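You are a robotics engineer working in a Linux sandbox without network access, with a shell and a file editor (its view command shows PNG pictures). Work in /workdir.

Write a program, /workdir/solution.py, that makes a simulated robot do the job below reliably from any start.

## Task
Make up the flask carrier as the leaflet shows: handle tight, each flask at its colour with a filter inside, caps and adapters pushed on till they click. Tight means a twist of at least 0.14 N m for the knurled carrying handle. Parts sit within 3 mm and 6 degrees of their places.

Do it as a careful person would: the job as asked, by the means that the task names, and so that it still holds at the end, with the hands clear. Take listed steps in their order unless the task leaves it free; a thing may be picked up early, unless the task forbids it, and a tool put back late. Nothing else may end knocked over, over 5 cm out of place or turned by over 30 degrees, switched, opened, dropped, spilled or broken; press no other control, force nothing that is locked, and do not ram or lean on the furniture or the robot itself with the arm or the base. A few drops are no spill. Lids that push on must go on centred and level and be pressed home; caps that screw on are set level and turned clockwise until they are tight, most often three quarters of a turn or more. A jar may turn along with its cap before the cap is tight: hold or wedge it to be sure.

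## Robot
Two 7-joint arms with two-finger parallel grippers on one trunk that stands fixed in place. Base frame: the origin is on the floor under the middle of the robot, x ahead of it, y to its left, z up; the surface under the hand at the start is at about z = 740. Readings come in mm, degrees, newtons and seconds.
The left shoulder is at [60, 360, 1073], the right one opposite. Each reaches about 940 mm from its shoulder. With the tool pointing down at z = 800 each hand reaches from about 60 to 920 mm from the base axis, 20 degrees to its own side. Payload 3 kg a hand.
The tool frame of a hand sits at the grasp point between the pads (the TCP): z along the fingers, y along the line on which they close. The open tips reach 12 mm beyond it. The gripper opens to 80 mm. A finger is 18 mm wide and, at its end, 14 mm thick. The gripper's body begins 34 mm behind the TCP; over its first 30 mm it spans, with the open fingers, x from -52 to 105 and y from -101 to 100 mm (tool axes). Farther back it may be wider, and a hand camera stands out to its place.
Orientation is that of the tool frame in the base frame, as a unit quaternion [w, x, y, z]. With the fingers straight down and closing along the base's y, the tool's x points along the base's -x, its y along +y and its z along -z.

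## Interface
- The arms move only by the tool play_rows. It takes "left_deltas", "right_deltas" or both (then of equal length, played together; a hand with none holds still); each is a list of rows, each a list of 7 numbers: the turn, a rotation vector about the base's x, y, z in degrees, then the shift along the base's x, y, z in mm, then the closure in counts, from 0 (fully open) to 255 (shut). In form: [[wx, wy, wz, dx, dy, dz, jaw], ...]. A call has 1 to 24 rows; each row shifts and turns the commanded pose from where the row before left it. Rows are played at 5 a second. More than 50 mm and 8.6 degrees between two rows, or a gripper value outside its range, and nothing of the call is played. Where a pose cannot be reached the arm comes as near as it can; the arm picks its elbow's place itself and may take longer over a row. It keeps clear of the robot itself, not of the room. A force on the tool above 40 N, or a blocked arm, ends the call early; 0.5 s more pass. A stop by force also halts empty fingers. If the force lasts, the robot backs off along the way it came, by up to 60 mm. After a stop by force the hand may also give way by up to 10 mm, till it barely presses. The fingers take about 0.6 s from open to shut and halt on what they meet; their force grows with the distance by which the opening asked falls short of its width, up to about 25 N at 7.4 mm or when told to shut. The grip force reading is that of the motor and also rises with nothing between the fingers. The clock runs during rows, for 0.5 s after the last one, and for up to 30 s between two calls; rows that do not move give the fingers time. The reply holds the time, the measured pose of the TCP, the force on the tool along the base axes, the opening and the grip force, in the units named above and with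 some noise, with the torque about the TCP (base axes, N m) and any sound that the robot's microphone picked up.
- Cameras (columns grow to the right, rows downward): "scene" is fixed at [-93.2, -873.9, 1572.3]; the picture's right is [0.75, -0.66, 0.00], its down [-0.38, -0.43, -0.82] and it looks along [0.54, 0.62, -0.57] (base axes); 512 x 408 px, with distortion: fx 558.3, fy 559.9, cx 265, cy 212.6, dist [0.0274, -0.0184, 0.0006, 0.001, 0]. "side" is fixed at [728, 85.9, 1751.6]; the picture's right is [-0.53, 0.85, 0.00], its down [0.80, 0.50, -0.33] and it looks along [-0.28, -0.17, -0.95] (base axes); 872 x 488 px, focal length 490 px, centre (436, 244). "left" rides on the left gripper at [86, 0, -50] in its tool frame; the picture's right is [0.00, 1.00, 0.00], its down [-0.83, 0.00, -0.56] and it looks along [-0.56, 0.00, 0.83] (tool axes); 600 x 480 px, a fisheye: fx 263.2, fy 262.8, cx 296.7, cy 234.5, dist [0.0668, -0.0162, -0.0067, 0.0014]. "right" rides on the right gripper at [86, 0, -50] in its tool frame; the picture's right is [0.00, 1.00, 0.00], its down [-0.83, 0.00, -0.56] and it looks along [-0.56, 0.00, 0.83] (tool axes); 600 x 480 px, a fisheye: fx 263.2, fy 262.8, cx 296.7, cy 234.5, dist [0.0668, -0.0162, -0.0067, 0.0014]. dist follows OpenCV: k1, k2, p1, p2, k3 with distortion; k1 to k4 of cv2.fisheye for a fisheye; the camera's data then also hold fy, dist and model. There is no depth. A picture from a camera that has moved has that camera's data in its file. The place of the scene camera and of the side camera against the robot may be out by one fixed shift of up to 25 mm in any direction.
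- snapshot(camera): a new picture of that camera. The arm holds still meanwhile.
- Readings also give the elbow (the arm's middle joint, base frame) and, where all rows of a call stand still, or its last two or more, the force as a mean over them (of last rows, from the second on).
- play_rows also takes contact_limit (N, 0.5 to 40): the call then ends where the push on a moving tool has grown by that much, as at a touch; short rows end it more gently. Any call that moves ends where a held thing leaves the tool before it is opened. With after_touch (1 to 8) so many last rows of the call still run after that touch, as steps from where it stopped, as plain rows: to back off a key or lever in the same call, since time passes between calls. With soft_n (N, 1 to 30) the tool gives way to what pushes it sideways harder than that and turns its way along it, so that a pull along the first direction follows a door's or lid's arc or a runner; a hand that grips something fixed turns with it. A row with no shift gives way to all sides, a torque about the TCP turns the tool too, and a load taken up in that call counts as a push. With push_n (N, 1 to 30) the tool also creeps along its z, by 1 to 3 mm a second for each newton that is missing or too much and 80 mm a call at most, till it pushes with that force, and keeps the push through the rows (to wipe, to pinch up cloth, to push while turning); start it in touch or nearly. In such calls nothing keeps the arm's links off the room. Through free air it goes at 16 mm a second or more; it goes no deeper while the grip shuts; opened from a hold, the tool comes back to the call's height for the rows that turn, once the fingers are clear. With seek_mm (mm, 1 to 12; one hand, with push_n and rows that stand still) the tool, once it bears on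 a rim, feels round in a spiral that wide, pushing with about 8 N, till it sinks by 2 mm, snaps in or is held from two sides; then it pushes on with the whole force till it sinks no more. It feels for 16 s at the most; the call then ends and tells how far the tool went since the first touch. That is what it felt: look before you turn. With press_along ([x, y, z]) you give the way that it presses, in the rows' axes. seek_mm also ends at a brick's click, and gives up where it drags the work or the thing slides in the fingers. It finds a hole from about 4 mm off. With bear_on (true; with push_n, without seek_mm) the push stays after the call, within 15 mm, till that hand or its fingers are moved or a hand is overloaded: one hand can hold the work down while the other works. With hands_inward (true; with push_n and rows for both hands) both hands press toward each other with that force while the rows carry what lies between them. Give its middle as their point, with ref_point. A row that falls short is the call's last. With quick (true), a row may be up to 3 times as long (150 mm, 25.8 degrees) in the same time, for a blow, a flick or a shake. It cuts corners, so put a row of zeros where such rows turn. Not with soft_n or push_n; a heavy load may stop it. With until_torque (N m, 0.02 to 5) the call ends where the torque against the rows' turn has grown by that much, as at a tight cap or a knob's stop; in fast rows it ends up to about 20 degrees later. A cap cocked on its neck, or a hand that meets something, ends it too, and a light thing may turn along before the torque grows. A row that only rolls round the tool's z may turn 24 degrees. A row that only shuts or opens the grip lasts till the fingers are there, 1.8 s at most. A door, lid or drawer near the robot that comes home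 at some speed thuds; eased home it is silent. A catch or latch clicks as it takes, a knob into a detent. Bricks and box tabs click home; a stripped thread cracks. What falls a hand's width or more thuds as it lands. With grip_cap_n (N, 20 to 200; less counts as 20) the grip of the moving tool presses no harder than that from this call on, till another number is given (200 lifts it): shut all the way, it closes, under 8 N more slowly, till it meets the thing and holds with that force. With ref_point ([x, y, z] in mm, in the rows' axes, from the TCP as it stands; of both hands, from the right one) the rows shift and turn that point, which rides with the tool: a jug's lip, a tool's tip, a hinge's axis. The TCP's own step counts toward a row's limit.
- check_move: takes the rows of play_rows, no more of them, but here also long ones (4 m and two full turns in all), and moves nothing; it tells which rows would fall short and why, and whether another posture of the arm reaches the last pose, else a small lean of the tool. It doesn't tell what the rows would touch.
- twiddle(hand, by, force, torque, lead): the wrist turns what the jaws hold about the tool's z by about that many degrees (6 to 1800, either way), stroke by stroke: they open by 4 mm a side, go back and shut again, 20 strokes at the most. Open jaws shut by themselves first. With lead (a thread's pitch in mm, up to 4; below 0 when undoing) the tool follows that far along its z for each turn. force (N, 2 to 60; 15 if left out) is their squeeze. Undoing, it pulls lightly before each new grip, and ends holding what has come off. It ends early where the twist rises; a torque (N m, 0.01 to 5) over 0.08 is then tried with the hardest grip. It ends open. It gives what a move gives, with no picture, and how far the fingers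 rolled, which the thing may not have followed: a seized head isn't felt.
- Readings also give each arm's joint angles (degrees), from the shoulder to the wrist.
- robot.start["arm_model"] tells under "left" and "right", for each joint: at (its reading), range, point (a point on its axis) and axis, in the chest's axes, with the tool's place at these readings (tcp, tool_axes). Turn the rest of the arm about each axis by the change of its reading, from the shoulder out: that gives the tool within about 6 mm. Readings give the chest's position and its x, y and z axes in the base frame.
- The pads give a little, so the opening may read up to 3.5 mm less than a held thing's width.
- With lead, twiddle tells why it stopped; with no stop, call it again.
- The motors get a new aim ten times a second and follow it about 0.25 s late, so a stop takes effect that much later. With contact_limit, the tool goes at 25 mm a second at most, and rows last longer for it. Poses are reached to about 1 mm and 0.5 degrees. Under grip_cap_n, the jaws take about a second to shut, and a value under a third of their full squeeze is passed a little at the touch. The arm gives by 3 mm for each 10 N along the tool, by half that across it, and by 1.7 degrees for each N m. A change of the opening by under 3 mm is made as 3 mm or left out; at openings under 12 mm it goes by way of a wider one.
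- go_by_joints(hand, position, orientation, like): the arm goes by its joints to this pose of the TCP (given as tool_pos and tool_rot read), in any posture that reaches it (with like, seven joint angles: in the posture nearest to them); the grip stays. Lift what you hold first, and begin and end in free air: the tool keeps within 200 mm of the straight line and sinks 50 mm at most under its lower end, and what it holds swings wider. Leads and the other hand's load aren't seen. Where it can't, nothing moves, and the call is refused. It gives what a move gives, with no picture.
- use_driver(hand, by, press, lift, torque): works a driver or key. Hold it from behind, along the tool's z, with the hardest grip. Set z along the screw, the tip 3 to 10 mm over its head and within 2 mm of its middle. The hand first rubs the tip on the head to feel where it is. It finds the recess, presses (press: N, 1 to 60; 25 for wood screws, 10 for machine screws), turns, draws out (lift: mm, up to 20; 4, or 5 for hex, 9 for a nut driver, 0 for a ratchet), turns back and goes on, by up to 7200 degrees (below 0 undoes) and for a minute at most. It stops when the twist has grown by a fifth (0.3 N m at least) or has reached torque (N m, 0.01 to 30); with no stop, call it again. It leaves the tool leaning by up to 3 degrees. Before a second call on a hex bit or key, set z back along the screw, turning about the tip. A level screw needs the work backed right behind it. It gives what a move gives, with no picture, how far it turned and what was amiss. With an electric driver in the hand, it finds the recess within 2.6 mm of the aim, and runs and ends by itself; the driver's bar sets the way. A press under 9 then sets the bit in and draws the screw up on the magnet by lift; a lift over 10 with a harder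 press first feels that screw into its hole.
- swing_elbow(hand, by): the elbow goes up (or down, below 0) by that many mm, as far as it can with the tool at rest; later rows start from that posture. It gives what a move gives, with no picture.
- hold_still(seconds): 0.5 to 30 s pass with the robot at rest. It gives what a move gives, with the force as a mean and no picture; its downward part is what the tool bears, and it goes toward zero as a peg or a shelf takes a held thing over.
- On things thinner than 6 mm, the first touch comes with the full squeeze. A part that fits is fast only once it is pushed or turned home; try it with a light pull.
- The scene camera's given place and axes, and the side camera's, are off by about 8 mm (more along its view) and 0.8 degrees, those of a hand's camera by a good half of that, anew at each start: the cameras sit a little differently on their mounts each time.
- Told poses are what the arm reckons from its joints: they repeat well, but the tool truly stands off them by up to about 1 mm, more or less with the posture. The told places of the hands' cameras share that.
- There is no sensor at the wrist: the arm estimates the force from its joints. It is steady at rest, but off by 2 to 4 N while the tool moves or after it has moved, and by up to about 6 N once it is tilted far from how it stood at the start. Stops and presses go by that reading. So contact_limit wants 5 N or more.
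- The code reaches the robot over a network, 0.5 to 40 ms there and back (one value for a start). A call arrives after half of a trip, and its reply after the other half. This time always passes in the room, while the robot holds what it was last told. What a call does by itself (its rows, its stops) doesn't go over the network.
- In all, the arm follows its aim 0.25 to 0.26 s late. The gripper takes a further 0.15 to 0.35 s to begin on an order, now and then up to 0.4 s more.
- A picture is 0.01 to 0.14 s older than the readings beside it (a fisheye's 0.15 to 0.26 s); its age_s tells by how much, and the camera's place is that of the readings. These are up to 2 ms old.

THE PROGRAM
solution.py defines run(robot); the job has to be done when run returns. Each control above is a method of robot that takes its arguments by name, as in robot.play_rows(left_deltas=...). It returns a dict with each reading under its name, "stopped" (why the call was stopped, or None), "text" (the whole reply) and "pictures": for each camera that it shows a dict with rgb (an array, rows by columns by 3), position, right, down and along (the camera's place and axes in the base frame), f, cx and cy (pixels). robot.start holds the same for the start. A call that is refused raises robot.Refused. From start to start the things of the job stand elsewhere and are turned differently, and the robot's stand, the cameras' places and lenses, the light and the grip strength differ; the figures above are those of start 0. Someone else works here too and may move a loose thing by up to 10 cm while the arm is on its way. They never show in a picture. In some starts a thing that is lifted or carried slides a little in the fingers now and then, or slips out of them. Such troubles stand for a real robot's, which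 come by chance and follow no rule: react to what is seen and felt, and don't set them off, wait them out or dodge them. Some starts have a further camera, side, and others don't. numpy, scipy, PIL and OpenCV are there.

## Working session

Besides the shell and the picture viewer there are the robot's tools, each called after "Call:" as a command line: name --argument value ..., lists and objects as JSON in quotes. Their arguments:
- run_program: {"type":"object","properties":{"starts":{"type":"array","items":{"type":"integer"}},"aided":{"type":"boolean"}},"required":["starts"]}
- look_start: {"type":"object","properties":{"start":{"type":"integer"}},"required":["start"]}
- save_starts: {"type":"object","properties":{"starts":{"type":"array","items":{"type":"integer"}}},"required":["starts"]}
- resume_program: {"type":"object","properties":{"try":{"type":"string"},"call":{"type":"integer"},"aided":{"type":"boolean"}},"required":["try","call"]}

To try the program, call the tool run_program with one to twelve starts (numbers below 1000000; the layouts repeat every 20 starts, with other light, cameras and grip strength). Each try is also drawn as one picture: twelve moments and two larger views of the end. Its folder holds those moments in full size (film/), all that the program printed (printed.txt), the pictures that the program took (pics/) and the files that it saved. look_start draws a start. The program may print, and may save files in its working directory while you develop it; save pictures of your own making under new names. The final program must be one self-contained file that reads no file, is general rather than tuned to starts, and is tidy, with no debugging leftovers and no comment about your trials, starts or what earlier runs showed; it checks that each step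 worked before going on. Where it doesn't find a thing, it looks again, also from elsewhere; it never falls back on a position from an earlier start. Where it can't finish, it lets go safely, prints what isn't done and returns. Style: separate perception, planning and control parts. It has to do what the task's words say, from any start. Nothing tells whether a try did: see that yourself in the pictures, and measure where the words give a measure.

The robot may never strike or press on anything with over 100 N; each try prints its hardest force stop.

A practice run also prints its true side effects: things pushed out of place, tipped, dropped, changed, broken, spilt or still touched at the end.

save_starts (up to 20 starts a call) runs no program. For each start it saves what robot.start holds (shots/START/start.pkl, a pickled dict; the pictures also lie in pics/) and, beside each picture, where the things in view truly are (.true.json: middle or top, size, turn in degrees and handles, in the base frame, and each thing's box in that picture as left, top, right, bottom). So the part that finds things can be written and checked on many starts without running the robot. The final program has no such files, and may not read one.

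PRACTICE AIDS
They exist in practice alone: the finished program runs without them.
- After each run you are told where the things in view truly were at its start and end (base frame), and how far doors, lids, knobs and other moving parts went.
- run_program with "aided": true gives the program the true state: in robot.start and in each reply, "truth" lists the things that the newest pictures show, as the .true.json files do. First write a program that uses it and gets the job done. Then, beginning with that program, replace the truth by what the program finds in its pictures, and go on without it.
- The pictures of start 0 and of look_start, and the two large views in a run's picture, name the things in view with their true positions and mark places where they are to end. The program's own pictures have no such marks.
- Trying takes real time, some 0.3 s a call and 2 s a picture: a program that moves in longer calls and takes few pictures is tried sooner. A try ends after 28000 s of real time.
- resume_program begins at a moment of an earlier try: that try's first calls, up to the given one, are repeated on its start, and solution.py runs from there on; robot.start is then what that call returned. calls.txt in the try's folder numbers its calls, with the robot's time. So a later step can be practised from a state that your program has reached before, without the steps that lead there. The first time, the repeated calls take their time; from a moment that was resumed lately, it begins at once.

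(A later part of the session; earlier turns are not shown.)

```bash
cd /workdir; cat src/e_planning.py
```

```text
# ======================================================================================
# Planning
# ======================================================================================

SIDES = {"left": 1.0, "right": -1.0}
STANDOFF = 60.0  # a grasp is looked at from this far back along the tool
HANDOVER = np.array([500.0, 0.0, 1010.0])


class Reach:
    """How far an arm's joints stay from their ends at a tool pose, in the best posture with the elbow up."""

    def __init__(self, side, model, chest):
        points, axes, tcp = np.array(model["point"]), np.array(model["axis"]), np.array(model["tcp"])
        tool_z, forearm = unit(tcp - points[6]), points[4] - points[3]
        self.shoulder = points[1] + chest
        self.upper, self.fore = np.linalg.norm(points[3] - points[1]), np.linalg.norm(forearm)
        self.kink = np.radians(angle_between(forearm, axes[4] * np.sign(axes[4] @ forearm)))
        self.length, self.offset = (tcp - points[5]) @ tool_z, np.linalg.norm(np.cross(tcp - points[5], tool_z))
        low, high = model["range"][6]
        rolls = np.tile(np.linspace(low, high, 42), 2)[:, None]  # each roll of the hand leaves two postures
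        self.branch = np.repeat([-1, 1], 42)[:, None]
        self.rolls, self.roll_margin = np.radians(rolls) * np.sign(axes[6] @ tool_z), np.minimum(rolls - low, high - rolls)

    def solve(self, tools):
        """For poses of the tool: the margin in degrees (below 0 is out of reach), the wrists and the elbows."""
        def dot(a, b):
            return np.sum(a * b, axis=-1, keepdims=True)
        x, y, z, tcp = (tools[:, None, :3, column] for column in range(4))
        out = np.sin(self.rolls) * y - np.cos(self.rolls) * x
        wrist = tcp - self.length * z - self.offset * out
        span = np.linalg.norm(wrist - self.shoulder, axis=-1, keepdims=True)
        along = (wrist - self.shoulder) / span
        dip = np.arccos(np.clip((span ** 2 + self.fore ** 2 - self.upper ** 2) / (2 * span * self.fore), -1, 1))
        share = np.cos(dip + self.kink) / np.hypot(dot(z, along), dot(out, along))
        bend = np.arctan2(dot(out, along), dot(z, along)) + self.branch * np.arccos(np.clip(share, -1, 1))
        forearm = np.cos(bend) * z + np.sin(bend) * out
        bulge = unit(dot(forearm, along) * along - forearm)
        swivel = angle_between(bulge, Z - along[..., 2:] * along)[..., None]
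        wring = angle_between(np.cross(out, z), np.cross(bulge, along))[..., None]
        margins = np.min(np.broadcast_arrays(
            self.roll_margin - swivel / 2, 95 - np.abs(wrap(np.degrees(bend), 62) - 62), 135 - wring, 70 - 1.5 * swivel,
            np.where(np.abs(share) > 1.02, -90, 90),
            (self.upper + self.fore - 12 - span) / 2 - swivel / 4, (span - 230) / 2 - swivel / 4), axis=0)[..., 0]
        best = np.arange(len(tools)), np.argmax(np.minimum(margins, 40) - swivel[..., 0] / 10, axis=1)
        elbow = wrist - self.fore * (along * np.cos(dip) - bulge * np.sin(dip))
        return margins[best], wrist[best], elbow[best]

    def margin(self, *tools):
        return self.solve(np.array(tools))[0].min()

    def balls(self, tool):
        """Middles of balls of 65 mm radius that cover the wrist and the forearm."""
        _, wrist, elbow = self.solve(tool[None])
        return np.linspace(wrist[0], elbow[0], 5)


def corners_of(boxes, grow=0.0):
    return np.array([[box.low - grow, box.high + grow] for box in boxes])


HAND_BULK = corners_of(HAND_BODY + [HAND_CAMERA], 2.0)
HAND_SKIN = np.vstack([box.skin(12.0) for box in HAND_BODY + [HAND_CAMERA]])


def hand_boxes(opening, swept=0.0):
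    """The hand's boxes as pairs of corners; swept covers its way back along the tool too."""
    boxes = np.vstack([corners_of(fingers(opening)), HAND_BULK])
    boxes[:, 0, 2] -= swept
    return boxes


def hand_skin(tool, opening):
    return apply(tool, np.vstack([HAND_SKIN] + [box.skin(4.0) for box in fingers(opening)]))


def lowest_point(boxes, T):
    return T[2, 3] + (boxes * T[2, :3]).min(axis=1).sum(axis=1).min()


def gap(boxes, T, cloud, bench=True):
    """The least distance (at most 30) from boxes at a pose to a cloud of points and to the bench."""
    local, least = (cloud - T[:3, 3]) @ T[:3, :3], 30.0
    local = local[((local > boxes[:, 0].min(axis=0) - least) & (local < boxes[:, 1].max(axis=0) + least)).all(axis=1)]
    if len(local):
        outside = np.maximum(boxes[:, 0, None] - local, local - boxes[:, 1, None])
        least = min(least, (np.linalg.norm(np.maximum(outside, 0), axis=2) + np.minimum(outside.max(axis=2), 0)).min())
    return min(least, lowest_point(boxes, T) - TABLE_Z) if bench else least


def backed(tool, distance):
    return shifted(tool, -distance * tool[:3, 2])


def between(start, end, count, laps=0):
    """Poses from start to end: the lean of the tool and its turn round the vertical change evenly."""
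    def split(T):
        lean = swing(-Z, T[:3, 2])
        return rotation_vector(lean), heading((lean.T @ T[:3, :3] @ DOWN)[:, 0])
    (lean0, yaw0), (lean1, yaw1) = split(start), split(end)
    yaw = wrap(yaw1 - yaw0)
    yaw -= 360 * laps * np.sign(yaw)
    return [pose(start[:3, 3] + part * (end[:3, 3] - start[:3, 3]),
                 turn(lean0 + part * (lean1 - lean0), 1.0) @ turn(Z, yaw0 + part * yaw) @ DOWN)
            for part in np.linspace(0, 1, count + 1)[1:]]


@dataclass
class Grasp:
    side: str
    grip: Grip
    tool: np.ndarray  # the tool's pose in the base frame
    opening: float
    cost: float


HANDING_COST, MOVING_COST, DRAGGING_COST, VAGUE_COST = 10.0, 26.0, 34.0, 70.0  # of the detours that may follow a grasp


class Planner:
    """Chooses grasps, viewpoints and ways that the arms reach and that keep clear of the things."""

    def __init__(self, scene, arms):
        self.scene, self.arms = scene, arms
        self.shunned = []  # tool poses at which a grasp has failed, or that an arm did not get to

    def distrust(self, *tools):
        """The cost of trying poses like those that have failed."""
        return 8.0 * sum(close(tool, failed, 80, 18) for tool in tools for failed in self.shunned)

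    def cloud(self, *without):
        return np.vstack([np.empty((0, 3))] + [thing.skin for thing in self.scene.things(*without)])

    def other_arm(self, side):
        """Points on the other arm's hand and forearm."""
        arm = self.arms[other(side)]
        ball = 65 * unit(Box((-1, 1), (-1, 1), (-1, 1)).skin(0.6))
        return np.vstack([hand_skin(arm.pose, arm.opening)] + [middle + ball for middle in arm.reach.balls(arm.pose)])

    def room(self, side, tool, boxes, cloud):
        """The least distance from a hand and its forearm to a cloud and to the bench."""
        least = gap(boxes, tool, cloud)
        balls = self.arms[side].reach.balls(tool)
        high = cloud[cloud[:, 2] > balls[:, 2].min() - 100]
        if len(high):
            least = min(least, np.linalg.norm(high - balls[:, None], axis=2).min() - 65)
        return min(least, balls[:, 2].min() - 65 - TABLE_Z)

    def _ranked(self, side, tools, costs, judge, present=None, least=6.0):
        """Those of some tool poses that are in reach by the least margin and that the judge lets pass, the cheapest first.

        The judge gets a pose's index and gives None, or a further cost with a finding. Yields the whole cost and that
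        finding. Turning away from the present pose, or else from facing ahead, costs a little too.
        """
        reach, tools = self.arms[side].reach, np.array(tools).reshape(-1, 4, 4)
        leans = angle_between(tools[:, :3, 2], -Z)
        chosen, queue = np.flatnonzero(leans < 65), []
        if len(chosen):
            margins = np.minimum(reach.solve(tools[chosen])[0], reach.solve(pose(70 * Z) @ tools[chosen])[0])
            for i, margin in zip(chosen[margins > least], margins[margins > least]):
                ahead = turn(Z, heading(tools[i, :3, 3] - reach.shoulder)) @ DOWN if present is None else present[:3, :3]
                turned = np.degrees(np.arccos(np.clip((np.sum(tools[i, :3, :3] * ahead) - 1) / 2, -1, 1)))
                cost = costs[i] + (leans[i] / 30) ** 2 + max(0, 35 - margin) / 8 + max(0, 14 - margin)
                cost += turned / (90 if present is None else 25)
                heapq.heappush(queue, (cost, i, None))
        while queue:
            cost, i, verdict = heapq.heappop(queue)
            if verdict:
                yield cost, verdict[1]
            elif verdict := judge(i):
                heapq.heappush(queue, (cost + verdict[0] + self.distrust(tools[i]), i, verdict))

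    def grasps(self, side, thing, grips, present=None):
        """The grasps on a part as it lies, the best first. Grips is a dict of the grips to try with a cost for each."""
        own, cloud = thing.skin, self.cloud(thing)
        cloud = cloud[np.linalg.norm(cloud - thing.middle, axis=1) < 450]
        near = cloud[np.linalg.norm(cloud - thing.middle, axis=1) < 130]
        options = [(grip, tool) for grip in grips for tool in grip.tools(thing.pose)]

        def judge(i):
            grip, tool = options[i]
            shut, verdicts = corners_of(fingers(grip.width + 1)), []
            if gap(shut, tool, near) < 0.5 or gap(shut, tool, own, False) < -1.8:
                return None
            lifted = min(gap(hand_boxes(grip.width), shifted(tool, rise * Z), cloud) for rise in (15, 35, 60))
            for play in (18, 12, 7):
                boxes = hand_boxes(grip.width + play, STANDOFF)
                room = min(lifted, self.room(side, backed(tool, 4.0), boxes, cloud))
                if room > -0.5 and gap(boxes, tool, near) > -0.5 and gap(boxes, tool, own, False) > 0.5:
                    verdicts.append((60 / (room + 1.5) ** 2 + (18 - play) / 4, (grip, tool, grip.width + play)))
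                    if room > 4:
                        break
            return min(verdicts, key=lambda verdict: verdict[0], default=None)

        costs = [grip.cost + grips[grip] for grip, _ in options]
        for cost, finding in self._ranked(side, [tool for _, tool in options], costs, judge, present):
            yield Grasp(side, *finding, cost)

    def seating(self, side, kind, colour, held, width, present=None, least=1.0):
        """The cost and the best tool pose at which a part held like this (its pose in the tool frame) is seated."""
        cloud, goal = self.cloud(*self.scene.stack(colour)), self.scene.goal(kind, colour)
        spins = [0.0] if kind is ADAPTER_KIND else np.arange(0.0, 360, 15)
        if present is not None and kind is not ADAPTER_KIND:
            now = present @ held
            spins += heading((swing(now[:3, 2], Z) @ now[:3, :3])[:, 0]) - heading(goal[:3, 0])
        tools = [goal @ pose(R=turn(Z, spin)) @ inverse(held) for spin in spins]

        def judge(i):
            room = min([self.room(side, tools[i], hand_boxes(width + 9, STANDOFF), cloud)]
                       + [gap(hand_boxes(width), shifted(tools[i], rise * Z), cloud) for rise in (15, 35, 60)])
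            return (10 / room, tools[i]) if room > 1 else None

        return next(self._ranked(side, tools, np.zeros(len(tools)), judge, present, least), None)

    def seatable(self, kind, colour):
        """For each hand, the grips with which it can seat a part, with the costs of that."""
        found = {side: {grip: self.seating(side, kind, colour, inverse(grip.tools()[0]), grip.width, least=7.0)
                        for grip in kind.seating_grips} for side in SIDES}
        return {side: {grip: seating[0] for grip, seating in found[side].items() if seating} for side in SIDES}

    def plan(self, thing, seatable, sides=tuple(SIDES), present=None, final=False):
        """The grasp that best brings a loose part on toward its place, with the whole cost, or None.

        The part may go there straight, by way of the other hand, or (unless final) first into the open to be taken anew.
        """
        kind, best, most = thing.kind, None, np.inf
        every_grip = dict.fromkeys(kind.seating_grips + kind.passing_grips + kind.moving_grips, 0.0)

        def can_hand_over(grasp):
            return self.handing(grasp.side, thing, inverse(grasp.tool) @ thing.pose, grasp.grip, seatable[other(grasp.side)])

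        def can_move(grasp):
            return self.setting_down(grasp.side, thing, inverse(grasp.tool) @ thing.pose, grasp.grip, seatable)

        def can_drag(grasp):
            return self.dragging(grasp.side, thing, grasp.tool)

        ways = [(0.0, side, seatable[side], None, 1) for side in sides]
        ways += [(HANDING_COST, side, dict.fromkeys(kind.passing_grips, min(seatable[other(side)].values())), can_hand_over, 20)
                 for side in sides if seatable[other(side)]]
        if not final:
            ways += [(MOVING_COST, side, every_grip, can_move, 6) for side in sides]
            ways += [(DRAGGING_COST, side, dict.fromkeys(kind.dragging_grips, 0.0), can_drag, 6)
                     for side in sides if not thing.in_hole]
            ways += [(VAGUE_COST, side, every_grip, None, 1) for side in sides]
        for detour, side, grips, works, tries in ways:
            for grasp in itertools.islice(self.grasps(side, thing, grips, present), tries if detour < most else 0):
                grasp.cost += detour
                if grasp.cost >= most:
                    break
                if works is None or works(grasp) is not None:
                    best, most = grasp, grasp.cost
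                    break
        return best

    def handing(self, side, thing, held, grip, new_grips):
        """The giving hand's pose and the other hand's grasp for a hand-over to one of some grips (with costs), or None."""
        taker, options, cloud = other(side), [], self.cloud(thing)
        giver = inverse(held)  # all is first worked out in the part's frame
        giver_skin = np.vstack([hand_skin(backed(giver, back), grip.width + 10) for back in (0, 25)])
        for new_grip in sorted(new_grips, key=lambda new: new.cost + new_grips[new])[:8]:
            for tool in new_grip.tools():
                room = gap(hand_boxes(new_grip.width + 14, STANDOFF), tool, giver_skin, False)
                if room > 2.5 and angle_between(tool[:3, 2], giver[:3, 2]) > 55:
                    options += [(new_grip.cost + new_grips[new_grip] + 10 / room + cost, new_grip, T @ giver, T @ tool)
                                for cost, T in self._meetings(side, giver, tool)]
        for cost, new_grip, giving, taking in sorted(options, key=lambda option: option[0] + self.distrust(*option[2:]))[:40]:
            apart = np.linalg.norm(self.arms[side].reach.balls(giving)[:, None] - self.arms[taker].reach.balls(taking), axis=2)
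            if apart.min() > 170 and min(gap(hand_boxes(40), T, cloud) for T in (giving, taking)) > 20:
                return giving, Grasp(taker, new_grip, taking, new_grip.width + 14, cost)
        return None

    def _meetings(self, side, giver, taker):
        """Poses of the part, with their costs, at which both hands reach it, each from its own side."""
        inward = unit(SIDES[side] * (taker[:3, 2] - giver[:3, 2]))
        onward = unit(taker[:3, 2] + giver[:3, 2] + 0.01 * giver[:3, 0])
        onward = unit(onward - onward @ inward * inward)
        own = np.column_stack([np.cross(onward, inward), inward, -onward])
        turns = [turn(Z, yaw) @ turn(Y, -pitch) @ own.T for yaw in (-30, 0, 30) for pitch in (-40, -20, 0, 20, 40)]
        poses = np.array([pose(HANDOVER - R @ taker[:3, 3], R) for R in turns])
        margins = np.minimum(self.arms[side].reach.solve(poses @ giver)[0], self.arms[other(side)].reach.solve(poses @ taker)[0])
        return [(max(0, 50 - margin) / 6, T) for margin, T in zip(margins, poses) if margin > 10]

    def open_places(self, cloud):
        """Points, well apart, on free stretches of the bench among the fixtures and on the tray, with how free they are."""
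        scene = self.scene
        places = scene.resting_places(scene.bench() + ((70, 0), (-70, 0)), 10.0)
        free = np.zeros(len(places))
        for level in (TABLE_Z, TABLE_Z + SHEET):
            here = places[:, 2] == level
            others = np.vstack([places[~here], cloud[cloud[:, 2] > level + 1]] + [thing.skin for thing in [scene.mat] if thing])
            free[here] = np.minimum(cKDTree(others[:, :2]).query(places[here, :2])[0], 80)
        kept = []
        for i in np.argsort(-free):
            if free[i] > 35 and all(np.linalg.norm(places[i] - places[j]) > 70 for j in kept):
                kept.append(i)
        return places[kept], free[kept]

    def setting_down(self, side, thing, held, grip, seatable=None, anyhow=False):
        """The tool pose at which a held part lies in the open, so that it can go on from there if seatable is given.

        With anyhow it is stood there just as it hangs, even if it will topple.
        """
        cloud, up, options, costs = self.cloud(thing), -held[2, :3], [], []
        if not anyhow:
            stands = thing.kind.rests[0] is UPRIGHT and abs(up[2]) > 0.6
            up = np.sign(up[2]) * Z if stands else resting_up(thing.shape, up)
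        rest, boxes = swing(up, Z) if up[2] > -0.99 else DOWN, hand_boxes(grip.width + 18)
        for (place, free), R in itertools.product(zip(*self.open_places(cloud)), yaws(45)):
            T = resting_on(thing.shape, R @ rest, place)
            drop = 1 + max(0.0, place[2] - lowest_point(boxes, T @ inverse(held)))
            if drop < 12:
                options.append((T, shifted(T @ inverse(held), drop * Z)))
                costs.append((80 - free) / 10 + np.linalg.norm(place - thing.middle) / 200 + drop)

        tries = iter(range(1, 16))

        def judge(i):
            T, tool = options[i]
            laid = Thing(thing.shape, T, thing.kind)
            around = cloud[cloud[:, 2] > laid.skin[:, 2].min()]
            if len(around) and cKDTree(laid.skin).query(around, distance_upper_bound=10)[0].min() < 10:
                return None
            if self.room(side, backed(tool, 5.0), hand_boxes(grip.width + 18, STANDOFF), around) < 4:
                return None
            return (0.0, tool) if seatable is None or (next(tries, None) and self.plan(laid, seatable, final=True)) else None

        best = next(self._ranked(side, [tool for _, tool in options], costs, judge), None)

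    def dragging(self, side, thing, tool):
        """The level shift that best slides a part away from what lies beside it, or None if none gains much room."""
        cloud, skin = self.cloud(thing), thing.skin
        cloud = cloud[cloud[:, 2] > skin[:, 2].min() + 1]
        tree, options = cKDTree(cloud), []
        nearest = tree.query(skin)[0].min()
        for way in spokes(Z, 1.0, 0.3) if nearest < 25 else ():
            rooms = [tree.query(skin + distance * way)[0].min() for distance in (8, 16, 28, 40)]
            clear = all(gap(hand_boxes(30), shifted(tool, distance * way + Z), cloud, False) > 0 for distance in (16, 28, 40))
            if clear and min(rooms) > nearest and rooms[-1] > nearest + 10 and self.scene.on_bench(skin + 40 * way).all():
                options.append((sum(rooms), 40 * way))
        options = [option for option in options if self.arms[side].reach.margin(shifted(tool, option[1])) > 3]
        return max(options, key=lambda option: option[0])[1] if options else None

    def viewpoint(self, side, target, distance, yaw, slant, lowest=0.0):
        """A tool pose from which the camera sees a target, about as asked, or None."""
        cloud, arm = np.vstack([self.cloud(), self.other_arm(side)]), self.arms[side]
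        for further, veer in itertools.product((0, 25, 50, 90, 140), (0, 25, -25)):
            R = turn(Z, yaw + veer) @ turn(Y, max(0.0, 22 - slant)) @ DOWN
            sight = turn(Z, yaw + veer) @ turn(Y, -slant) @ -Z
            tool = pose(target - (distance + further) * sight - R @ HAND_CAMERA_AT, R)
            if tool[2, 3] >= lowest and arm.reach.margin(tool) > 8 and self.room(side, tool, self._load(side), cloud) > 15:
                return tool
        return None

    def _load(self, side):
        """The boxes of a hand as it is now, with what it holds."""
        arm = self.arms[side]
        if arm.part is None:
            return hand_boxes(80.0)
        skin = apply(arm.held, arm.part.shape.skin)
        return np.vstack([hand_boxes(arm.opening), [[skin.min(axis=0), skin.max(axis=0)]]])

    def routes(self, side, end, opening=None):
        """Clear ways, the hand turning one way round and then the other. Each has legs of poses: up, across and down.

        A long way passes over the height of all loose things, since they may have been moved.
        """
        arm = self.arms[side]
        start, cloud = arm.pose, np.vstack([self.cloud(arm.part), self.other_arm(side)])
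        boxes = self._load(side) if arm.part or opening is None else np.vstack([hand_boxes(opening), hand_boxes(arm.opening)])
        ends = min(self.room(side, T, boxes, cloud) for T in (start, end))
        top, far = max(start[2, 3], end[2, 3]), np.linalg.norm((end - start)[:2, 3]) > 100
        floor = max((thing.skin[:, 2].max() for thing in self.scene.loose), default=TABLE_Z) if far else TABLE_Z
        for laps in sorted((0, 1), key=lambda laps: -min(arm.reach.margin(*between(start, end, 24, laps)), 3.0)):
            for height in [None] + list(np.arange(top, max(top, 1130) + 1, 20)):
                over = [T if height is None else shifted(T, (height - T[2, 3]) * Z) for T in (start, end)]
                count = 2 + int(np.linalg.norm(over[1][:3, 3] - over[0][:3, 3]) / 20
                                + np.linalg.norm(rotation_vector(end[:3, :3] @ start[:3, :3].T)) / 8) + 24 * laps
                across = between(*over, count, laps)
                need = min(14.0, ends - 1) if height is None and count < 5 else 14.0
                if all(min(lowest_point(boxes, T) - floor, self.room(side, T, boxes, cloud)) > need for T in across[:-1]):
                    yield [across] if height is None else [[over[0]], across, [end]]
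                    break


def other(side):
    return "left" if side == "right" else "right"
```

```bash
cd /workdir; cat src/f_control.py
```

```text
# ======================================================================================
# Control
# ======================================================================================

STILL = np.zeros(6)  # a row that does not move
GIVE = 0.3  # mm by which the arm gives along the tool for each newton
TIGHT = 0.14  # N m
PROBES = np.diff(np.vstack([0 * X] + [radius * spokes(Z, radius, 1.6) for radius in (1.5, 3.0, 4.5)]), axis=0)


class Setback(Exception):
    """A move or a step did not end as planned."""


class NoWay(Setback):
    """There is no clear way along which an arm gets to a pose."""


class Link:
    """The robot, with its newest readings."""

    def __init__(self, robot):
        self.robot, self.readings = robot, robot.start

    def call(self, control, **arguments):
        try:
            self.readings = getattr(self.robot, control)(**arguments)
        except self.robot.Refused as refusal:
            raise Setback(f"the robot refused {control}: {refusal}") from refusal
        return self.readings["stopped"]


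def rows_along(start, poses, stride):
    """Rows of turn and shift that lead from one pose through others, gently at both ends."""
    path = np.array([start, *poses])
    places, turns = path[:, :3, 3], Rotation.from_matrix(path[:, :3, :3])
    efforts = np.maximum(np.linalg.norm(np.diff(places, axis=0), axis=1) / stride,
                         np.degrees((turns[1:] * turns[:-1].inv()).magnitude()) / 7.5)
    marks = np.cumsum([0, *(efforts + 1e-6)])
    paces = np.ones(int(np.ceil(marks[-1] + 1.2)) if marks[-1] > 0.2 else 1)
    paces[[0, -1]] = 0.4
    stations = np.minimum(np.cumsum([0, *paces]) / paces.sum() * marks[-1], marks[-1])
    places = np.column_stack([np.interp(stations, marks, column) for column in places.T])
    turns = Slerp(marks, turns)(stations)
    return list(np.hstack([(turns[1:] * turns[:-1].inv()).as_rotvec(degrees=True), np.diff(places, axis=0)]))


class Arm:
    """One arm with its hand and its camera. While it holds a part, held is that part's pose in the tool frame."""

    def __init__(self, link, side):
        start = link.readings
        self.link, self.side = link, side
        self.reach = Reach(side, start["arm_model"][side], np.array(start["chest position"]))
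        self.camera = Camera(start["pictures"][side])
        self.jaw, self.easy_posture = 0, self.reading("joint angles").tolist()
        self.part = self.grip = self.held = None

    def reading(self, name):
        return np.array(self.link.readings[f"{self.side}_{name}"], float)

    @property
    def pose(self):
        return pose(self.reading("tool_pos"), Rotation.from_quat(np.roll(self.reading("tool_rot"), -1)).as_matrix())

    @property
    def opening(self):
        return float(self.reading("gripper_width"))

    def look(self):
        picture = self.link.robot.snapshot(camera=self.side)["pictures"][self.side]
        return View(self.camera, picture, self.pose, self.opening)

    def play(self, steps, **options):
        """Plays rows of turn and shift, and keeps track of the part in the hand. Gives why they were stopped, or None."""
        for first in range(0, len(steps), 24):
            rows = [[*map(float, step), self.jaw] for step in steps[first:first + 24]]
            stopped = self.link.call("play_rows", **{self.side + "_deltas": rows}, **options)
            if self.part:
                self.part.pose = self.pose @ self.held
                if stopped:
                    self.link.call("hold_still", seconds=0.8)
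                if self.opening < 0.5 * self.grip.width:
                    self.part = None
                    raise Setback("the part slipped out of the hand")
            if stopped:
                return stopped
        return None

    def can_follow(self, legs):
        """Whether the robot reckons that the arm, as it stands now, gets along these legs."""
        path = [self.pose] + [T for leg in legs for T in leg[::-1 - len(leg) // 20][::-1]]
        rows = [[*map(float, (*rotation_vector(B[:3, :3] @ A[:3, :3].T), *(B - A)[:3, 3])), self.jaw]
                for A, B in zip(path, path[1:])]
        return f"{self.side} hand would fall short" not in self.link.robot.check_move(**{self.side + "_deltas": rows})

    def unwind(self, end):
        """Rises to the height of a pose in free air, and goes there by its joints, into an easy posture."""
        self.play(rows_along(self.pose, [shifted(self.pose, (end[2, 3] - self.pose[2, 3]) * Z)], 35.0) + [STILL])
        self.link.call("go_by_joints", hand=self.side, position=end[:3, 3].tolist(), like=self.easy_posture,
                       orientation=np.roll(Rotation.from_matrix(end[:3, :3]).as_quat(), 1).tolist())
        self.play([STILL])

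    def follow(self, legs, stride=45.0):
        """Goes along legs, each a list of poses, and makes sure that the last pose is reached."""
        stride, start, end, steps = min(stride, 35.0) if self.part else stride, self.pose, legs[-1][-1], []
        for leg in legs:
            if not close(start, leg[-1], 0.2, 0.1):
                steps += rows_along(start, leg, stride)
                start = leg[-1]
        stopped = self.play(steps + [STILL])
        if not stopped and not close(self.pose, end, 3, 1.5):
            stopped = self.play(rows_along(self.pose, [end], 15.0) + [STILL])
        if stopped or not close(self.pose, end, 3, 1.5):
            raise Setback(f"the {self.side} arm did not get there: {stopped or 'it fell short'}")

    def move(self, end, stride=25.0):
        self.follow([[end]], stride)

    def settle(self, end):
        """Goes to a pose close by, as exactly as the arm can."""
        for _ in range(3):
            if not close(self.pose, end, 0.45, 0.25):
                self.move(end, 15.0)

    def creep(self, end):
        """Goes slowly to a pose, or till the hand touches something. Gives by how much it falls short."""
        way = unit(end[:3, 3] - self.pose[:3, 3])
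        self.play(rows_along(self.pose, [end], 8.0) + [STILL], contact_limit=8.0)
        return (end[:3, 3] - self.pose[:3, 3]) @ way

    def set_jaws(self, opening):
        """Asks for an opening; the fingers follow during the next rows."""
        self.jaw = int(round(255 * (1 - min(opening, 80.0) / 80)))

    def shut(self, opening=0.0):
        self.set_jaws(opening)
        if self.play([STILL] * 3):
            self.play([STILL] * 3)

    def let_go(self, opening):
        self.part = None
        self.set_jaws(opening)
        self.play([STILL] * 3)

    def take(self, part, grasp):
        """From the standoff, goes round a part and shuts the fingers on it."""
        standoff = backed(grasp.tool, STANDOFF)
        self.set_jaws(grasp.opening)
        self.move(standoff)
        self.move(backed(grasp.tool, 28.0))
        self.settle(backed(grasp.tool, 28.0))
        short = self.creep(grasp.tool)
        end = backed(grasp.tool, short) if short > 1.2 else grasp.tool
        if short < 2.5:
            self.move(end)
            self.shut(grasp.grip.width * (1 - part.kind.squash) if part.kind.squash else 0.0)
            if -5.5 < self.opening - grasp.grip.width < 3.5:
                self.part, self.grip, self.held = part, grasp.grip, inverse(end) @ part.pose
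                return
        found = f"the fingers shut to {self.opening:.0f} mm" if short < 2.5 else f"the hand touched {short:.0f} mm early"
        self.let_go(grasp.opening)
        self.move(standoff)
        raise Setback(found)

    def feel(self, *shifts):
        """Goes by some small shifts. Gives the upward force on the tool there."""
        self.play([np.array([0, 0, 0, *shift]) for shift in shifts] + [STILL, STILL])
        return self.reading("mean force")[2]

    def lower(self, depth, entry, lowest, force):
        """Feeds the held part step by step toward its seat, which lies so deep below.

        It ends where the part is as low as asked or bears with the force asked. Where the part fails to enter, it is
        lifted and tried at spots ever farther round. Gives the height over the seat, and whether the part clicked
        there. The load is taken off again.
        """
        seat, clicked, probes = self.pose[2, 3] - depth, False, list(PROBES)
        unloaded, load = self.feel(-1.5 * Z), 0.0
        for _ in range(60 + len(probes)):
            height = self.pose[2, 3] - seat
            entering = height > entry - 4
            bears = load > min(force, 8.0 if entering else 14.0 if clicked else force)
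            if height < lowest + 0.4 or (bears and not (entering and probes)):
                break
            if bears:
                lift = GIVE * load + 2
                load = self.feel(lift * Z, 0 * Z, probes.pop(0), 0 * Z, -lift / 2 * Z, -lift / 2 * Z) - unloaded
            else:
                step = 1.2 if load > 7 or height < max(lowest, 0) + 4 else 2.0 if entering or load > 4 else 3.5
                load = self.feel(-min(step, height - lowest) * Z) - unloaded
            clicked |= "snap" in self.link.readings.get("heard", "") and self.pose[2, 3] - seat < 8
        if load > 3:
            self.feel(GIVE * (load - 2) * Z)
        return height, clicked

    def twist_felt(self, count, enough=np.inf):
        """The torque about the vertical during some small clockwise turns, which end early once it is high enough."""
        readings = []
        while len(readings) < 3 or (len(readings) < count and np.mean(readings[-3:]) < enough):
            self.play([np.array([0, 0, -1.2, 0, 0, 0]), STILL])
            readings.append(self.reading("torque")[2])
        return np.mean(readings[-4:])

    def screw_down(self):
        """Turns the held handle clockwise till it bears well over the twist that counts as tight. True if it does."""
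        opening, self.part = self.grip.width + 12, None
        for _ in range(4):
            if self.link.call("twiddle", hand=self.side, by=900, force=20, torque=0.2, lead=1.5):
                idle = self.twist_felt(5)
                self.shut()
                borne = self.twist_felt(8, idle + 2 * TIGHT) - idle
                self.let_go(opening)
                if borne > 1.5 * TIGHT:
                    return True
        return False
```

```bash
cd /workdir; cat src/g_job.py
```

```text
# ======================================================================================
# The job
# ======================================================================================

STEPS = ([(HANDLE_KIND, None)] + [(FLASK_KINDS[colour], colour) for colour in COLOURS]
         + [(kind, colour) for kind in (FILTER_KIND, CAP_KIND, ADAPTER_KIND) for colour in COLOURS])
ATTEMPTS, ADJUSTMENTS = 16, 3  # for each step
OVERVIEW = pose((520, 0, 1010), DOWN)
PARKED = {side: pose((400, 520 * sign, 1080), DOWN) for side, sign in SIDES.items()}


def step_name(kind, colour):
    return f"{kind.name} at {colour}" if colour else kind.name


class Job:
    def __init__(self, robot):
        self.link = Link(robot)
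        self.arms = {side: Arm(self.link, side) for side in SIDES}
        self.scene = Scene()
        self.planner = Planner(self.scene, self.arms)
        self.last_seen = {}  # by kind: where a part of it was when it went missing
        self.fastened, self.done = set(), set()  # the steps whose part is home, and those checked by eye too
        self.doubts = 0  # how often something has gone amiss with the part in the hand

    # ---- getting about

    def go(self, arm, end, opening=None):
        """Takes a hand along a clear way to a pose, and gives it an opening on the way."""
        def way():
            return next(filter(arm.can_follow, self.planner.routes(arm.side, end, opening)), None)
        if not (legs := way()):
            arm.unwind(shifted(PARKED[arm.side], 50 * Z))
            if not (legs := way()):
                self.planner.shunned.append(end)
                raise NoWay(f"no clear way for the {arm.side} hand")
        if opening:
            if len(legs) > 1 and opening > arm.opening + 5:
                arm.follow([legs.pop(0)])
            arm.set_jaws(opening)
        arm.follow(legs)

    def park(self, arm):
        if not close(arm.pose, PARKED[arm.side], 10, 10):
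            self.go(arm, PARKED[arm.side])

    def travel(self, arm, end, opening=None):
        """Takes a hand to a pose, with the other arm out of the way."""
        self.park(self.arms[other(arm.side)])
        self.go(arm, end, opening)

    def look_at(self, arm, target, distance, angles, lowest=0.0):
        """Views of a point from those of some directions, each a yaw and a slant, that the arm can take up."""
        self.park(self.arms[other(arm.side)])
        views = []
        for yaw, slant in angles:
            tool = self.planner.viewpoint(arm.side, target, distance, yaw, slant, lowest)
            if tool is not None:
                with contextlib.suppress(NoWay):
                    self.go(arm, tool, None if arm.part else 80.0)
                    views.append(arm.look())
        return views

    def arm_near(self, point):
        return self.arms["left" if point[1] > 0 else "right"]

    # ---- finding things

    def survey(self):
        """Finds the carrier, how each camera sits on its hand, and the things on either side of the carrier."""
        scene, start = self.scene, self.link.readings
        first = {side: View(arm.camera, start["pictures"][side], arm.pose, arm.opening) for side, arm in self.arms.items()}
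        for side, sign in (("right", -1), ("left", 1)):
            arm = self.arms[side]
            self.travel(arm, OVERVIEW)
            overview = arm.look()
            find_pads(arm.camera, [overview, first[side]])
            balance_colours(overview)
            self.locate_carrier(arm, [overview])
            centre = scene.carrier.pose[:3, 3]
            scene.leaflet = scene.leaflet or scene.find_fixture(
                LEAFLET, [R @ turn(Y, -60) for R in yaws(5, -25, 26)],
                centre[:2] + np.array([[170, -160], [430, 160]]), [overview], 0.25)
            views = self.look_at(arm, scene.carrier.middle, 290, [(-70 * sign, 30)], 950)
            aside = np.array([centre[0] + 10, 0.8 * centre[1] + 270 * sign, TABLE_Z])
            views += self.look_at(arm, aside, 320, [(0, 25), (0, 0), (-80 * sign, 30)], 950)
            scene.move_carrier(calibrate(arm.camera, [overview] + views, scene.carrier.pose))
            self.take_stock(arm, views[-3:] + [overview], aside)
        for kind in dict(STEPS):
            self.search(kind, thorough=False)

    def take_stock(self, arm, views, spot):
        """Finds the tray with its parts, or else the mat with its own, round a spot, and looks along its borders."""
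        scene, middles = self.scene, round_about(spot, 130)
        tray = None if scene.tray else scene.find_fixture(TRAY, yaws(2.5, -20, 21), middles, views, 0.33)
        if tray:
            scene.tray, kinds = tray, (HANDLE_KIND, ADAPTER_KIND, FILTER_KIND)
        else:
            scene.mat = scene.mat or scene.find_fixture(MAT, yaws(2.5, -20, 21), middles, views, 0.2)
            kinds = (*FLASK_KINDS.values(), CAP_KIND)
        home = (tray or scene.mat).pose if tray or scene.mat else pose(spot)
        for corner in ((110, 85, 0), (110, -85, 0), (-110, -85, 0), (-110, 85, 0)):
            views = views + self.look_at(arm, apply(home, np.array(corner)), 265, [(0, 10)], 930)
        for kind in kinds:
            scene.discover(kind, views, round_about(home[:3, 3], 210), self.unused(kind))

    def locate_carrier(self, arm, views):
        """Finds the carrier in these views, or else in new ones from above the middle of the bench."""
        spots = grid((480, -150, TABLE_Z), (680, 150, TABLE_Z), 150.0)
        for spot in [None, *spots]:
            views = views if spot is None else self.look_at(arm, spot, 340, [(0, 15)], 1000)
            if views and self.scene.find_carrier(views, np.array([[380, -230], [780, 230]]), yaws(4)):
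                return
        raise Setback("the carrier was not found")

    def unused(self, kind):
        """How many parts of a kind should be lying loose."""
        open_steps = [step for step in STEPS if step[0] is kind and step not in self.scene.seated]
        return len(open_steps) - sum(bool(arm.part) and arm.part.kind is kind for arm in self.arms.values())

    def search(self, kind, thorough):
        """Looks for the missing parts of a kind: where one was last seen, then at other spots of the bench."""
        scene = self.scene
        home = (scene.mat if kind is CAP_KIND or kind in FLASK_KINDS.values() else scene.tray) or scene.carrier
        start = self.last_seen.get(kind, home.middle)
        spots = [start + offset for offset in ((0, 0, 0), (130, 0, 0), (-130, 0, 0))]
        if thorough:
            spots += sorted(grid((370, -440, 0), (770, 360, 0), 200.0), key=lambda spot: np.linalg.norm((spot - start)[:2]))
        for spot in spots:
            if len(scene.loose_of(kind)) >= self.unused(kind):
                return
            spot = np.array([*np.clip(spot[:2], *BENCH), TABLE_Z])
            arm = self.arm_near(spot)
            views = self.look_at(arm, spot, 270, [(0, 5), (-70 * SIDES[arm.side], 30), (40 * SIDES[arm.side], 30)], 930)
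            if len(views) > 1:
                scene.discover(kind, views, round_about(spot, 140), self.unused(kind))

    def lose(self, thing):
        """Notes that a part is no longer where it was."""
        self.last_seen[thing.kind] = thing.middle
        if thing in self.scene.loose:
            self.scene.loose.remove(thing)

    # ---- handling parts

    def choose(self, kind, seatable):
        """The loose part of a kind that is easiest to bring on, with the grasp for it."""
        self.search(kind, thorough=not self.scene.loose_of(kind))
        things = self.scene.loose_of(kind)
        options = [(thing, grasp) for thing in things if (grasp := self.planner.plan(thing, seatable))]
        if options:
            return min(options, key=lambda option: option[1].cost)
        for thing in things:
            self.lose(thing)
        raise Setback("no way to take it was found" if things else "it was not found")

    def pick(self, kind, colour):
        """Looks closely at a loose part, takes it and lifts it, unless it is only to be dragged. Gives the arm."""
        self.doubts, seatable = 0, self.planner.seatable(kind, colour)
        thing, grasp = self.choose(kind, seatable)
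        arm, views = self.arms[grasp.side], []
        if thing.tilt > 10:
            facing = heading(-grasp.tool[:3, 0])
            views = self.look_at(arm, thing.middle, 170, [(facing - 70 * np.sign(facing), 30)])
        for _ in range(3):
            self.travel(arm, backed(grasp.tool, STANDOFF), grasp.opening)
            views = views[:1] + [arm.look()]
            if not self.scene.confirm(thing, views):
                self.lose(thing)
                raise Setback("it is no longer where it was seen")
            grasp = self.planner.plan(thing, seatable, [arm.side], arm.pose)
            if grasp is None:
                raise Setback("it lies otherwise than it seemed to")
            if close(backed(grasp.tool, STANDOFF), arm.pose, 12, 8):
                break
        else:
            self.travel(arm, backed(grasp.tool, STANDOFF), grasp.opening)
        self.lose(thing)
        try:
            arm.take(thing, grasp)
            if grasp.grip not in kind.dragging_grips:
                out = shifted(arm.pose, 24 * (thing.pose[:3, 2] if thing.in_hole else Z))
                thing.in_hole = False
                arm.follow([[out, shifted(out, 30 * Z)]], 14.0)
        except Setback:
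            self.planner.shunned.append(grasp.tool)
            raise
        return arm

    def check_hold(self, arm, *views):
        """Corrects how the part sits in a hand by that hand's view, and maybe the other's. Gives by how much."""
        before = arm.part.skin
        self.scene.confirm_held(arm.part, arm.grip, *views)
        arm.held = inverse(arm.pose) @ arm.part.pose
        return np.linalg.norm(arm.part.skin - before, axis=1).max()

    def seating(self, arm, colour, present=None):
        """The tool pose at which the held part is in its place, or None if it is held in the wrong way for that."""
        kind = arm.part.kind
        found = arm.grip in kind.seating_grips and self.planner.seating(arm.side, kind, colour, arm.held, arm.grip.width, present)
        return found[1] if found else None

    def line_up(self, arm, colour):
        """Brings the held part just over its place, looking at both on the way. Gives how deep below the seat lies."""
        scene, part = self.scene, arm.part
        support, tool = scene.support(part.kind, colour), self.seating(arm, colour)
        self.travel(arm, shifted(tool, (part.kind.entry + 45) * Z))
        for rise in (part.kind.entry + 12, part.kind.entry + 6):
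            view = arm.look()
            unsure = self.check_hold(arm, view) > 4 and part.kind is ADAPTER_KIND and arm.grip.tilt < 0  # its flange hides its tip
            if not scene.confirm_carrier(view, [part]):
                arm.move(shifted(arm.pose, 60 * Z))
                self.locate_carrier(arm, self.look_at(arm, scene.carrier.middle, 340, [(0, 15)], 1000))
                raise Setback("the carrier was not where it had been")
            if support is not scene.carrier:
                scene.confirm_support(support, view, part)
            tool = self.seating(arm, colour, arm.pose)
            if tool is None or unsure:
                arm.move(shifted(arm.pose, 40 * Z))
                raise Setback("it has shifted in the hand")
            arm.move(shifted(tool, rise * Z))
        arm.settle(shifted(tool, rise * Z))
        return arm.pose[2, 3] - tool[2, 3]

    def push_home(self, arm, colour, depth, extra_force=0.0):
        """Lowers the held part onto its seat and fastens it there. Gives how far above the seat it has stuck, or 0."""
        kind = arm.part.kind
        lowest, force, slack = {"rests": (kind.spare, 5.0, 2.5), "clicks": (-5.0, 20.0 + extra_force, 6.0),
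                                "screws": (2.0, 3.5, 7.5)}[kind.fastening]
        height, clicked = arm.lower(depth, kind.entry, lowest, force)
        if not clicked and height > max(lowest, 0) + slack:
            return height
        if clicked or kind.fastening == "rests" or (kind.fastening == "screws" and arm.screw_down()):
            self.fastened.add((kind, colour))
        return 0.0

    def leave(self, arm, part, colour):
        """Lets go of a part in its place, and checks that it is there, sits rightly and is fast."""
        scene, step = self.scene, (part.kind, colour)
        arm.let_go(arm.grip.width + 9)
        part.pose, scene.seated[step] = scene.goal(*step), part
        arm.move(backed(arm.pose, STANDOFF))
        views = [arm.look()]
        seen = scene.confirm_seated(part, views)
        if not seen or scene.flaw(part, colour):
            facing = heading(-arm.pose[:3, 0])
            views += self.look_at(arm, part.middle, 150, [(facing - side * np.sign(facing), 35) for side in (55, 110)])
            part.pose = scene.goal(*step)
            seen = scene.confirm_seated(part, views)
        if not seen and (part.kind.fastening == "rests" or step not in self.fastened):
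            self.fastened.discard(step)
            del scene.seated[step]
            raise Setback("it is not in its place")
        flaw = scene.flaw(part, colour) if step in self.fastened else "it is not fast yet"
        if flaw:
            raise Setback(flaw)
        self.done.add(step)

    def seat(self, arm, colour):
        """Puts the held part in its place."""
        part, depth = arm.part, self.line_up(arm, colour)
        hover = arm.pose
        height = self.push_home(arm, colour, depth)
        if height:
            arm.move(shifted(arm.pose, (hover[2, 3] + 10 - arm.pose[2, 3]) * Z), 10.0)
            raise Setback(f"it stuck {height:.0f} mm above its seat")
        self.leave(arm, part, colour)

    def adjust(self, kind, colour):
        """Takes a seated part anew, sets it straight and, unless it is fast, pushes or turns it home."""
        part, seatable = self.scene.seated[kind, colour], self.planner.seatable(kind, colour)
        grasps = [grasp for side in SIDES if (grasp := next(self.planner.grasps(side, part, seatable[side]), None))]
        if not grasps:
            raise Setback("no way to take it again was found")
        grasp = min(grasps, key=lambda option: option.cost)
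        arm = self.arms[grasp.side]
        self.travel(arm, backed(grasp.tool, STANDOFF), grasp.opening)
        self.scene.confirm_seated(part, [arm.look()])
        grasp = next(self.planner.grasps(arm.side, part, {grasp.grip: 0.0}, arm.pose), grasp)
        arm.take(part, grasp)
        try:
            tool = self.seating(arm, colour, arm.pose)
            if tool is not None:
                depth = arm.pose[2, 3] - tool[2, 3]
                arm.settle(shifted(tool, depth * Z))
                if kind.fastening == "rests" or (kind, colour) not in self.fastened:
                    self.push_home(arm, colour, depth, extra_force=8.0)
        finally:
            self.leave(arm, part, colour)

    def show(self, giver, grips):
        """Holds the part out to the other hand, which comes close as if to take it in one of some grips (with costs).

        Both hands look at it. Gives the other hand's grasp, or None if there is no way to meet.
        """
        part, taker = giver.part, self.arms[other(giver.side)]
        meeting = self.planner.handing(giver.side, part, giver.held, giver.grip, grips)
        if meeting is None:
            return None
        giving, grasp = meeting
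        on_part = inverse(giving @ giver.held) @ grasp.tool
        self.travel(giver, giving)
        self.go(taker, backed(grasp.tool, STANDOFF + 50), grasp.opening)
        for back in (STANDOFF + 30, STANDOFF):
            taker.move(backed(part.pose @ on_part, back))
            self.check_hold(giver, giver.look(), taker.look())
        grasp.tool = part.pose @ on_part
        return grasp

    def hand_over(self, giver, grips):
        """Passes the held part to the other hand in one of some grips (with costs). False if there is no way to."""
        grasp, taker = self.show(giver, grips), self.arms[other(giver.side)]
        if grasp is None:
            return False
        try:
            taker.take(giver.part, grasp)
        except Setback:
            taker.move(backed(taker.pose, 50))
            raise
        giver.let_go(giver.grip.width + 30)
        giver.move(backed(giver.pose, STANDOFF))
        self.check_hold(taker, taker.look(), giver.look())
        giver.move(backed(giver.pose, 50))
        return True

    def set_down(self, arm, seatable=None, anyhow=False):
        """Lays the held part down in the open; if seatable is given, so that it can go on. False if there is no way to."""
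        tool = self.planner.setting_down(arm.side, arm.part, arm.held, arm.grip, seatable, anyhow)
        if tool is None:
            return False
        self.travel(arm, shifted(tool, 30 * Z))
        arm.creep(tool)
        self.let_lie(arm, 18.0)
        return True

    def put_aside(self, arm):
        """Frees the hands of the held part, in the gentlest way that there is."""
        if self.set_down(arm):
            return
        if self.hand_over(arm, dict.fromkeys(arm.part.kind.passing_grips, 0.0)):
            arm = self.arms[other(arm.side)]
        if not (self.set_down(arm) or self.set_down(arm, anyhow=True)):
            raise Setback("no way to lay it down was found")

    def let_lie(self, arm, play):
        """Lets go of the held part where it is."""
        part = arm.part
        arm.let_go(arm.grip.width + play)
        part.pose = self.scene.settled(part)
        self.scene.loose.append(part)
        arm.move(backed(arm.pose, STANDOFF))

    def bring_on(self, arm, colour):
        """Seats the held part if its grip allows that, and else prepares a better grip."""
        kind = arm.part.kind
        if arm.grip in kind.dragging_grips:
            shift = self.planner.dragging(arm.side, arm.part, arm.pose)
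            if shift is not None:
                arm.move(shifted(arm.pose, shift), 6.0)
            self.let_lie(arm, 7.0)
        elif self.doubts > 2:
            self.put_aside(arm)
        elif self.seating(arm, colour) is not None:
            if self.doubts and self.show(arm, dict.fromkeys(kind.passing_grips, 0.0)):
                helper = self.arms[other(arm.side)]
                helper.move(backed(helper.pose, 50))
            self.seat(arm, colour)
        else:
            self.check_hold(arm, arm.look())
            seatable = self.planner.seatable(kind, colour)
            if not (self.hand_over(arm, seatable[other(arm.side)]) or self.set_down(arm, seatable)
                    or self.hand_over(arm, dict.fromkeys(kind.passing_grips, 0.0))):
                self.put_aside(arm)

    def attempt(self, kind, colour):
        """Takes a step a stage further."""
        if (kind, colour) in self.scene.seated:
            self.adjust(kind, colour)
            return
        arm = next((arm for arm in self.arms.values() if arm.part), None) or self.pick(kind, colour)
        part = arm.part
        try:
            self.bring_on(arm, colour)
        except Setback:
            self.doubts += 1
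            if not any(arm.part for arm in self.arms.values()) and part not in self.scene.things():
                self.lose(part)
            raise

    def do_step(self, kind, colour):
        """Works on a step till it is done. A part that stays in doubt in its place is left for the report."""
        step, adjustments = (kind, colour), 0
        self.planner.shunned.clear()
        for _ in range(ATTEMPTS):
            adjustments += step in self.scene.seated
            if step in self.done or adjustments > ADJUSTMENTS:
                break
            try:
                self.attempt(kind, colour)
            except Setback as setback:
                print(f"{step_name(kind, colour)}: {setback}")
        if step not in self.scene.seated:
            raise Setback(f"the {step_name(kind, colour)} could not be put in place")

    def finish(self):
        """Lays down what is still held and takes both hands clear."""
        for action, arm in itertools.product((self.put_aside, self.park), self.arms.values()):
            try:
                if arm.part or action == self.park:
                    action(arm)
            except Setback as setback:
                print(f"While taking the {arm.side} hand clear: {setback}")


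def run(robot):
    job = Job(robot)
    try:
        job.survey()
        for step in STEPS:
            job.do_step(*step)
    except Setback as setback:
        print(f"Stopping: {setback}")
    job.finish()
    left = [step_name(*step) for step in STEPS if step not in job.done]
    print("Not done: " + ", ".join(left) if left else "The carrier is made up.")
```

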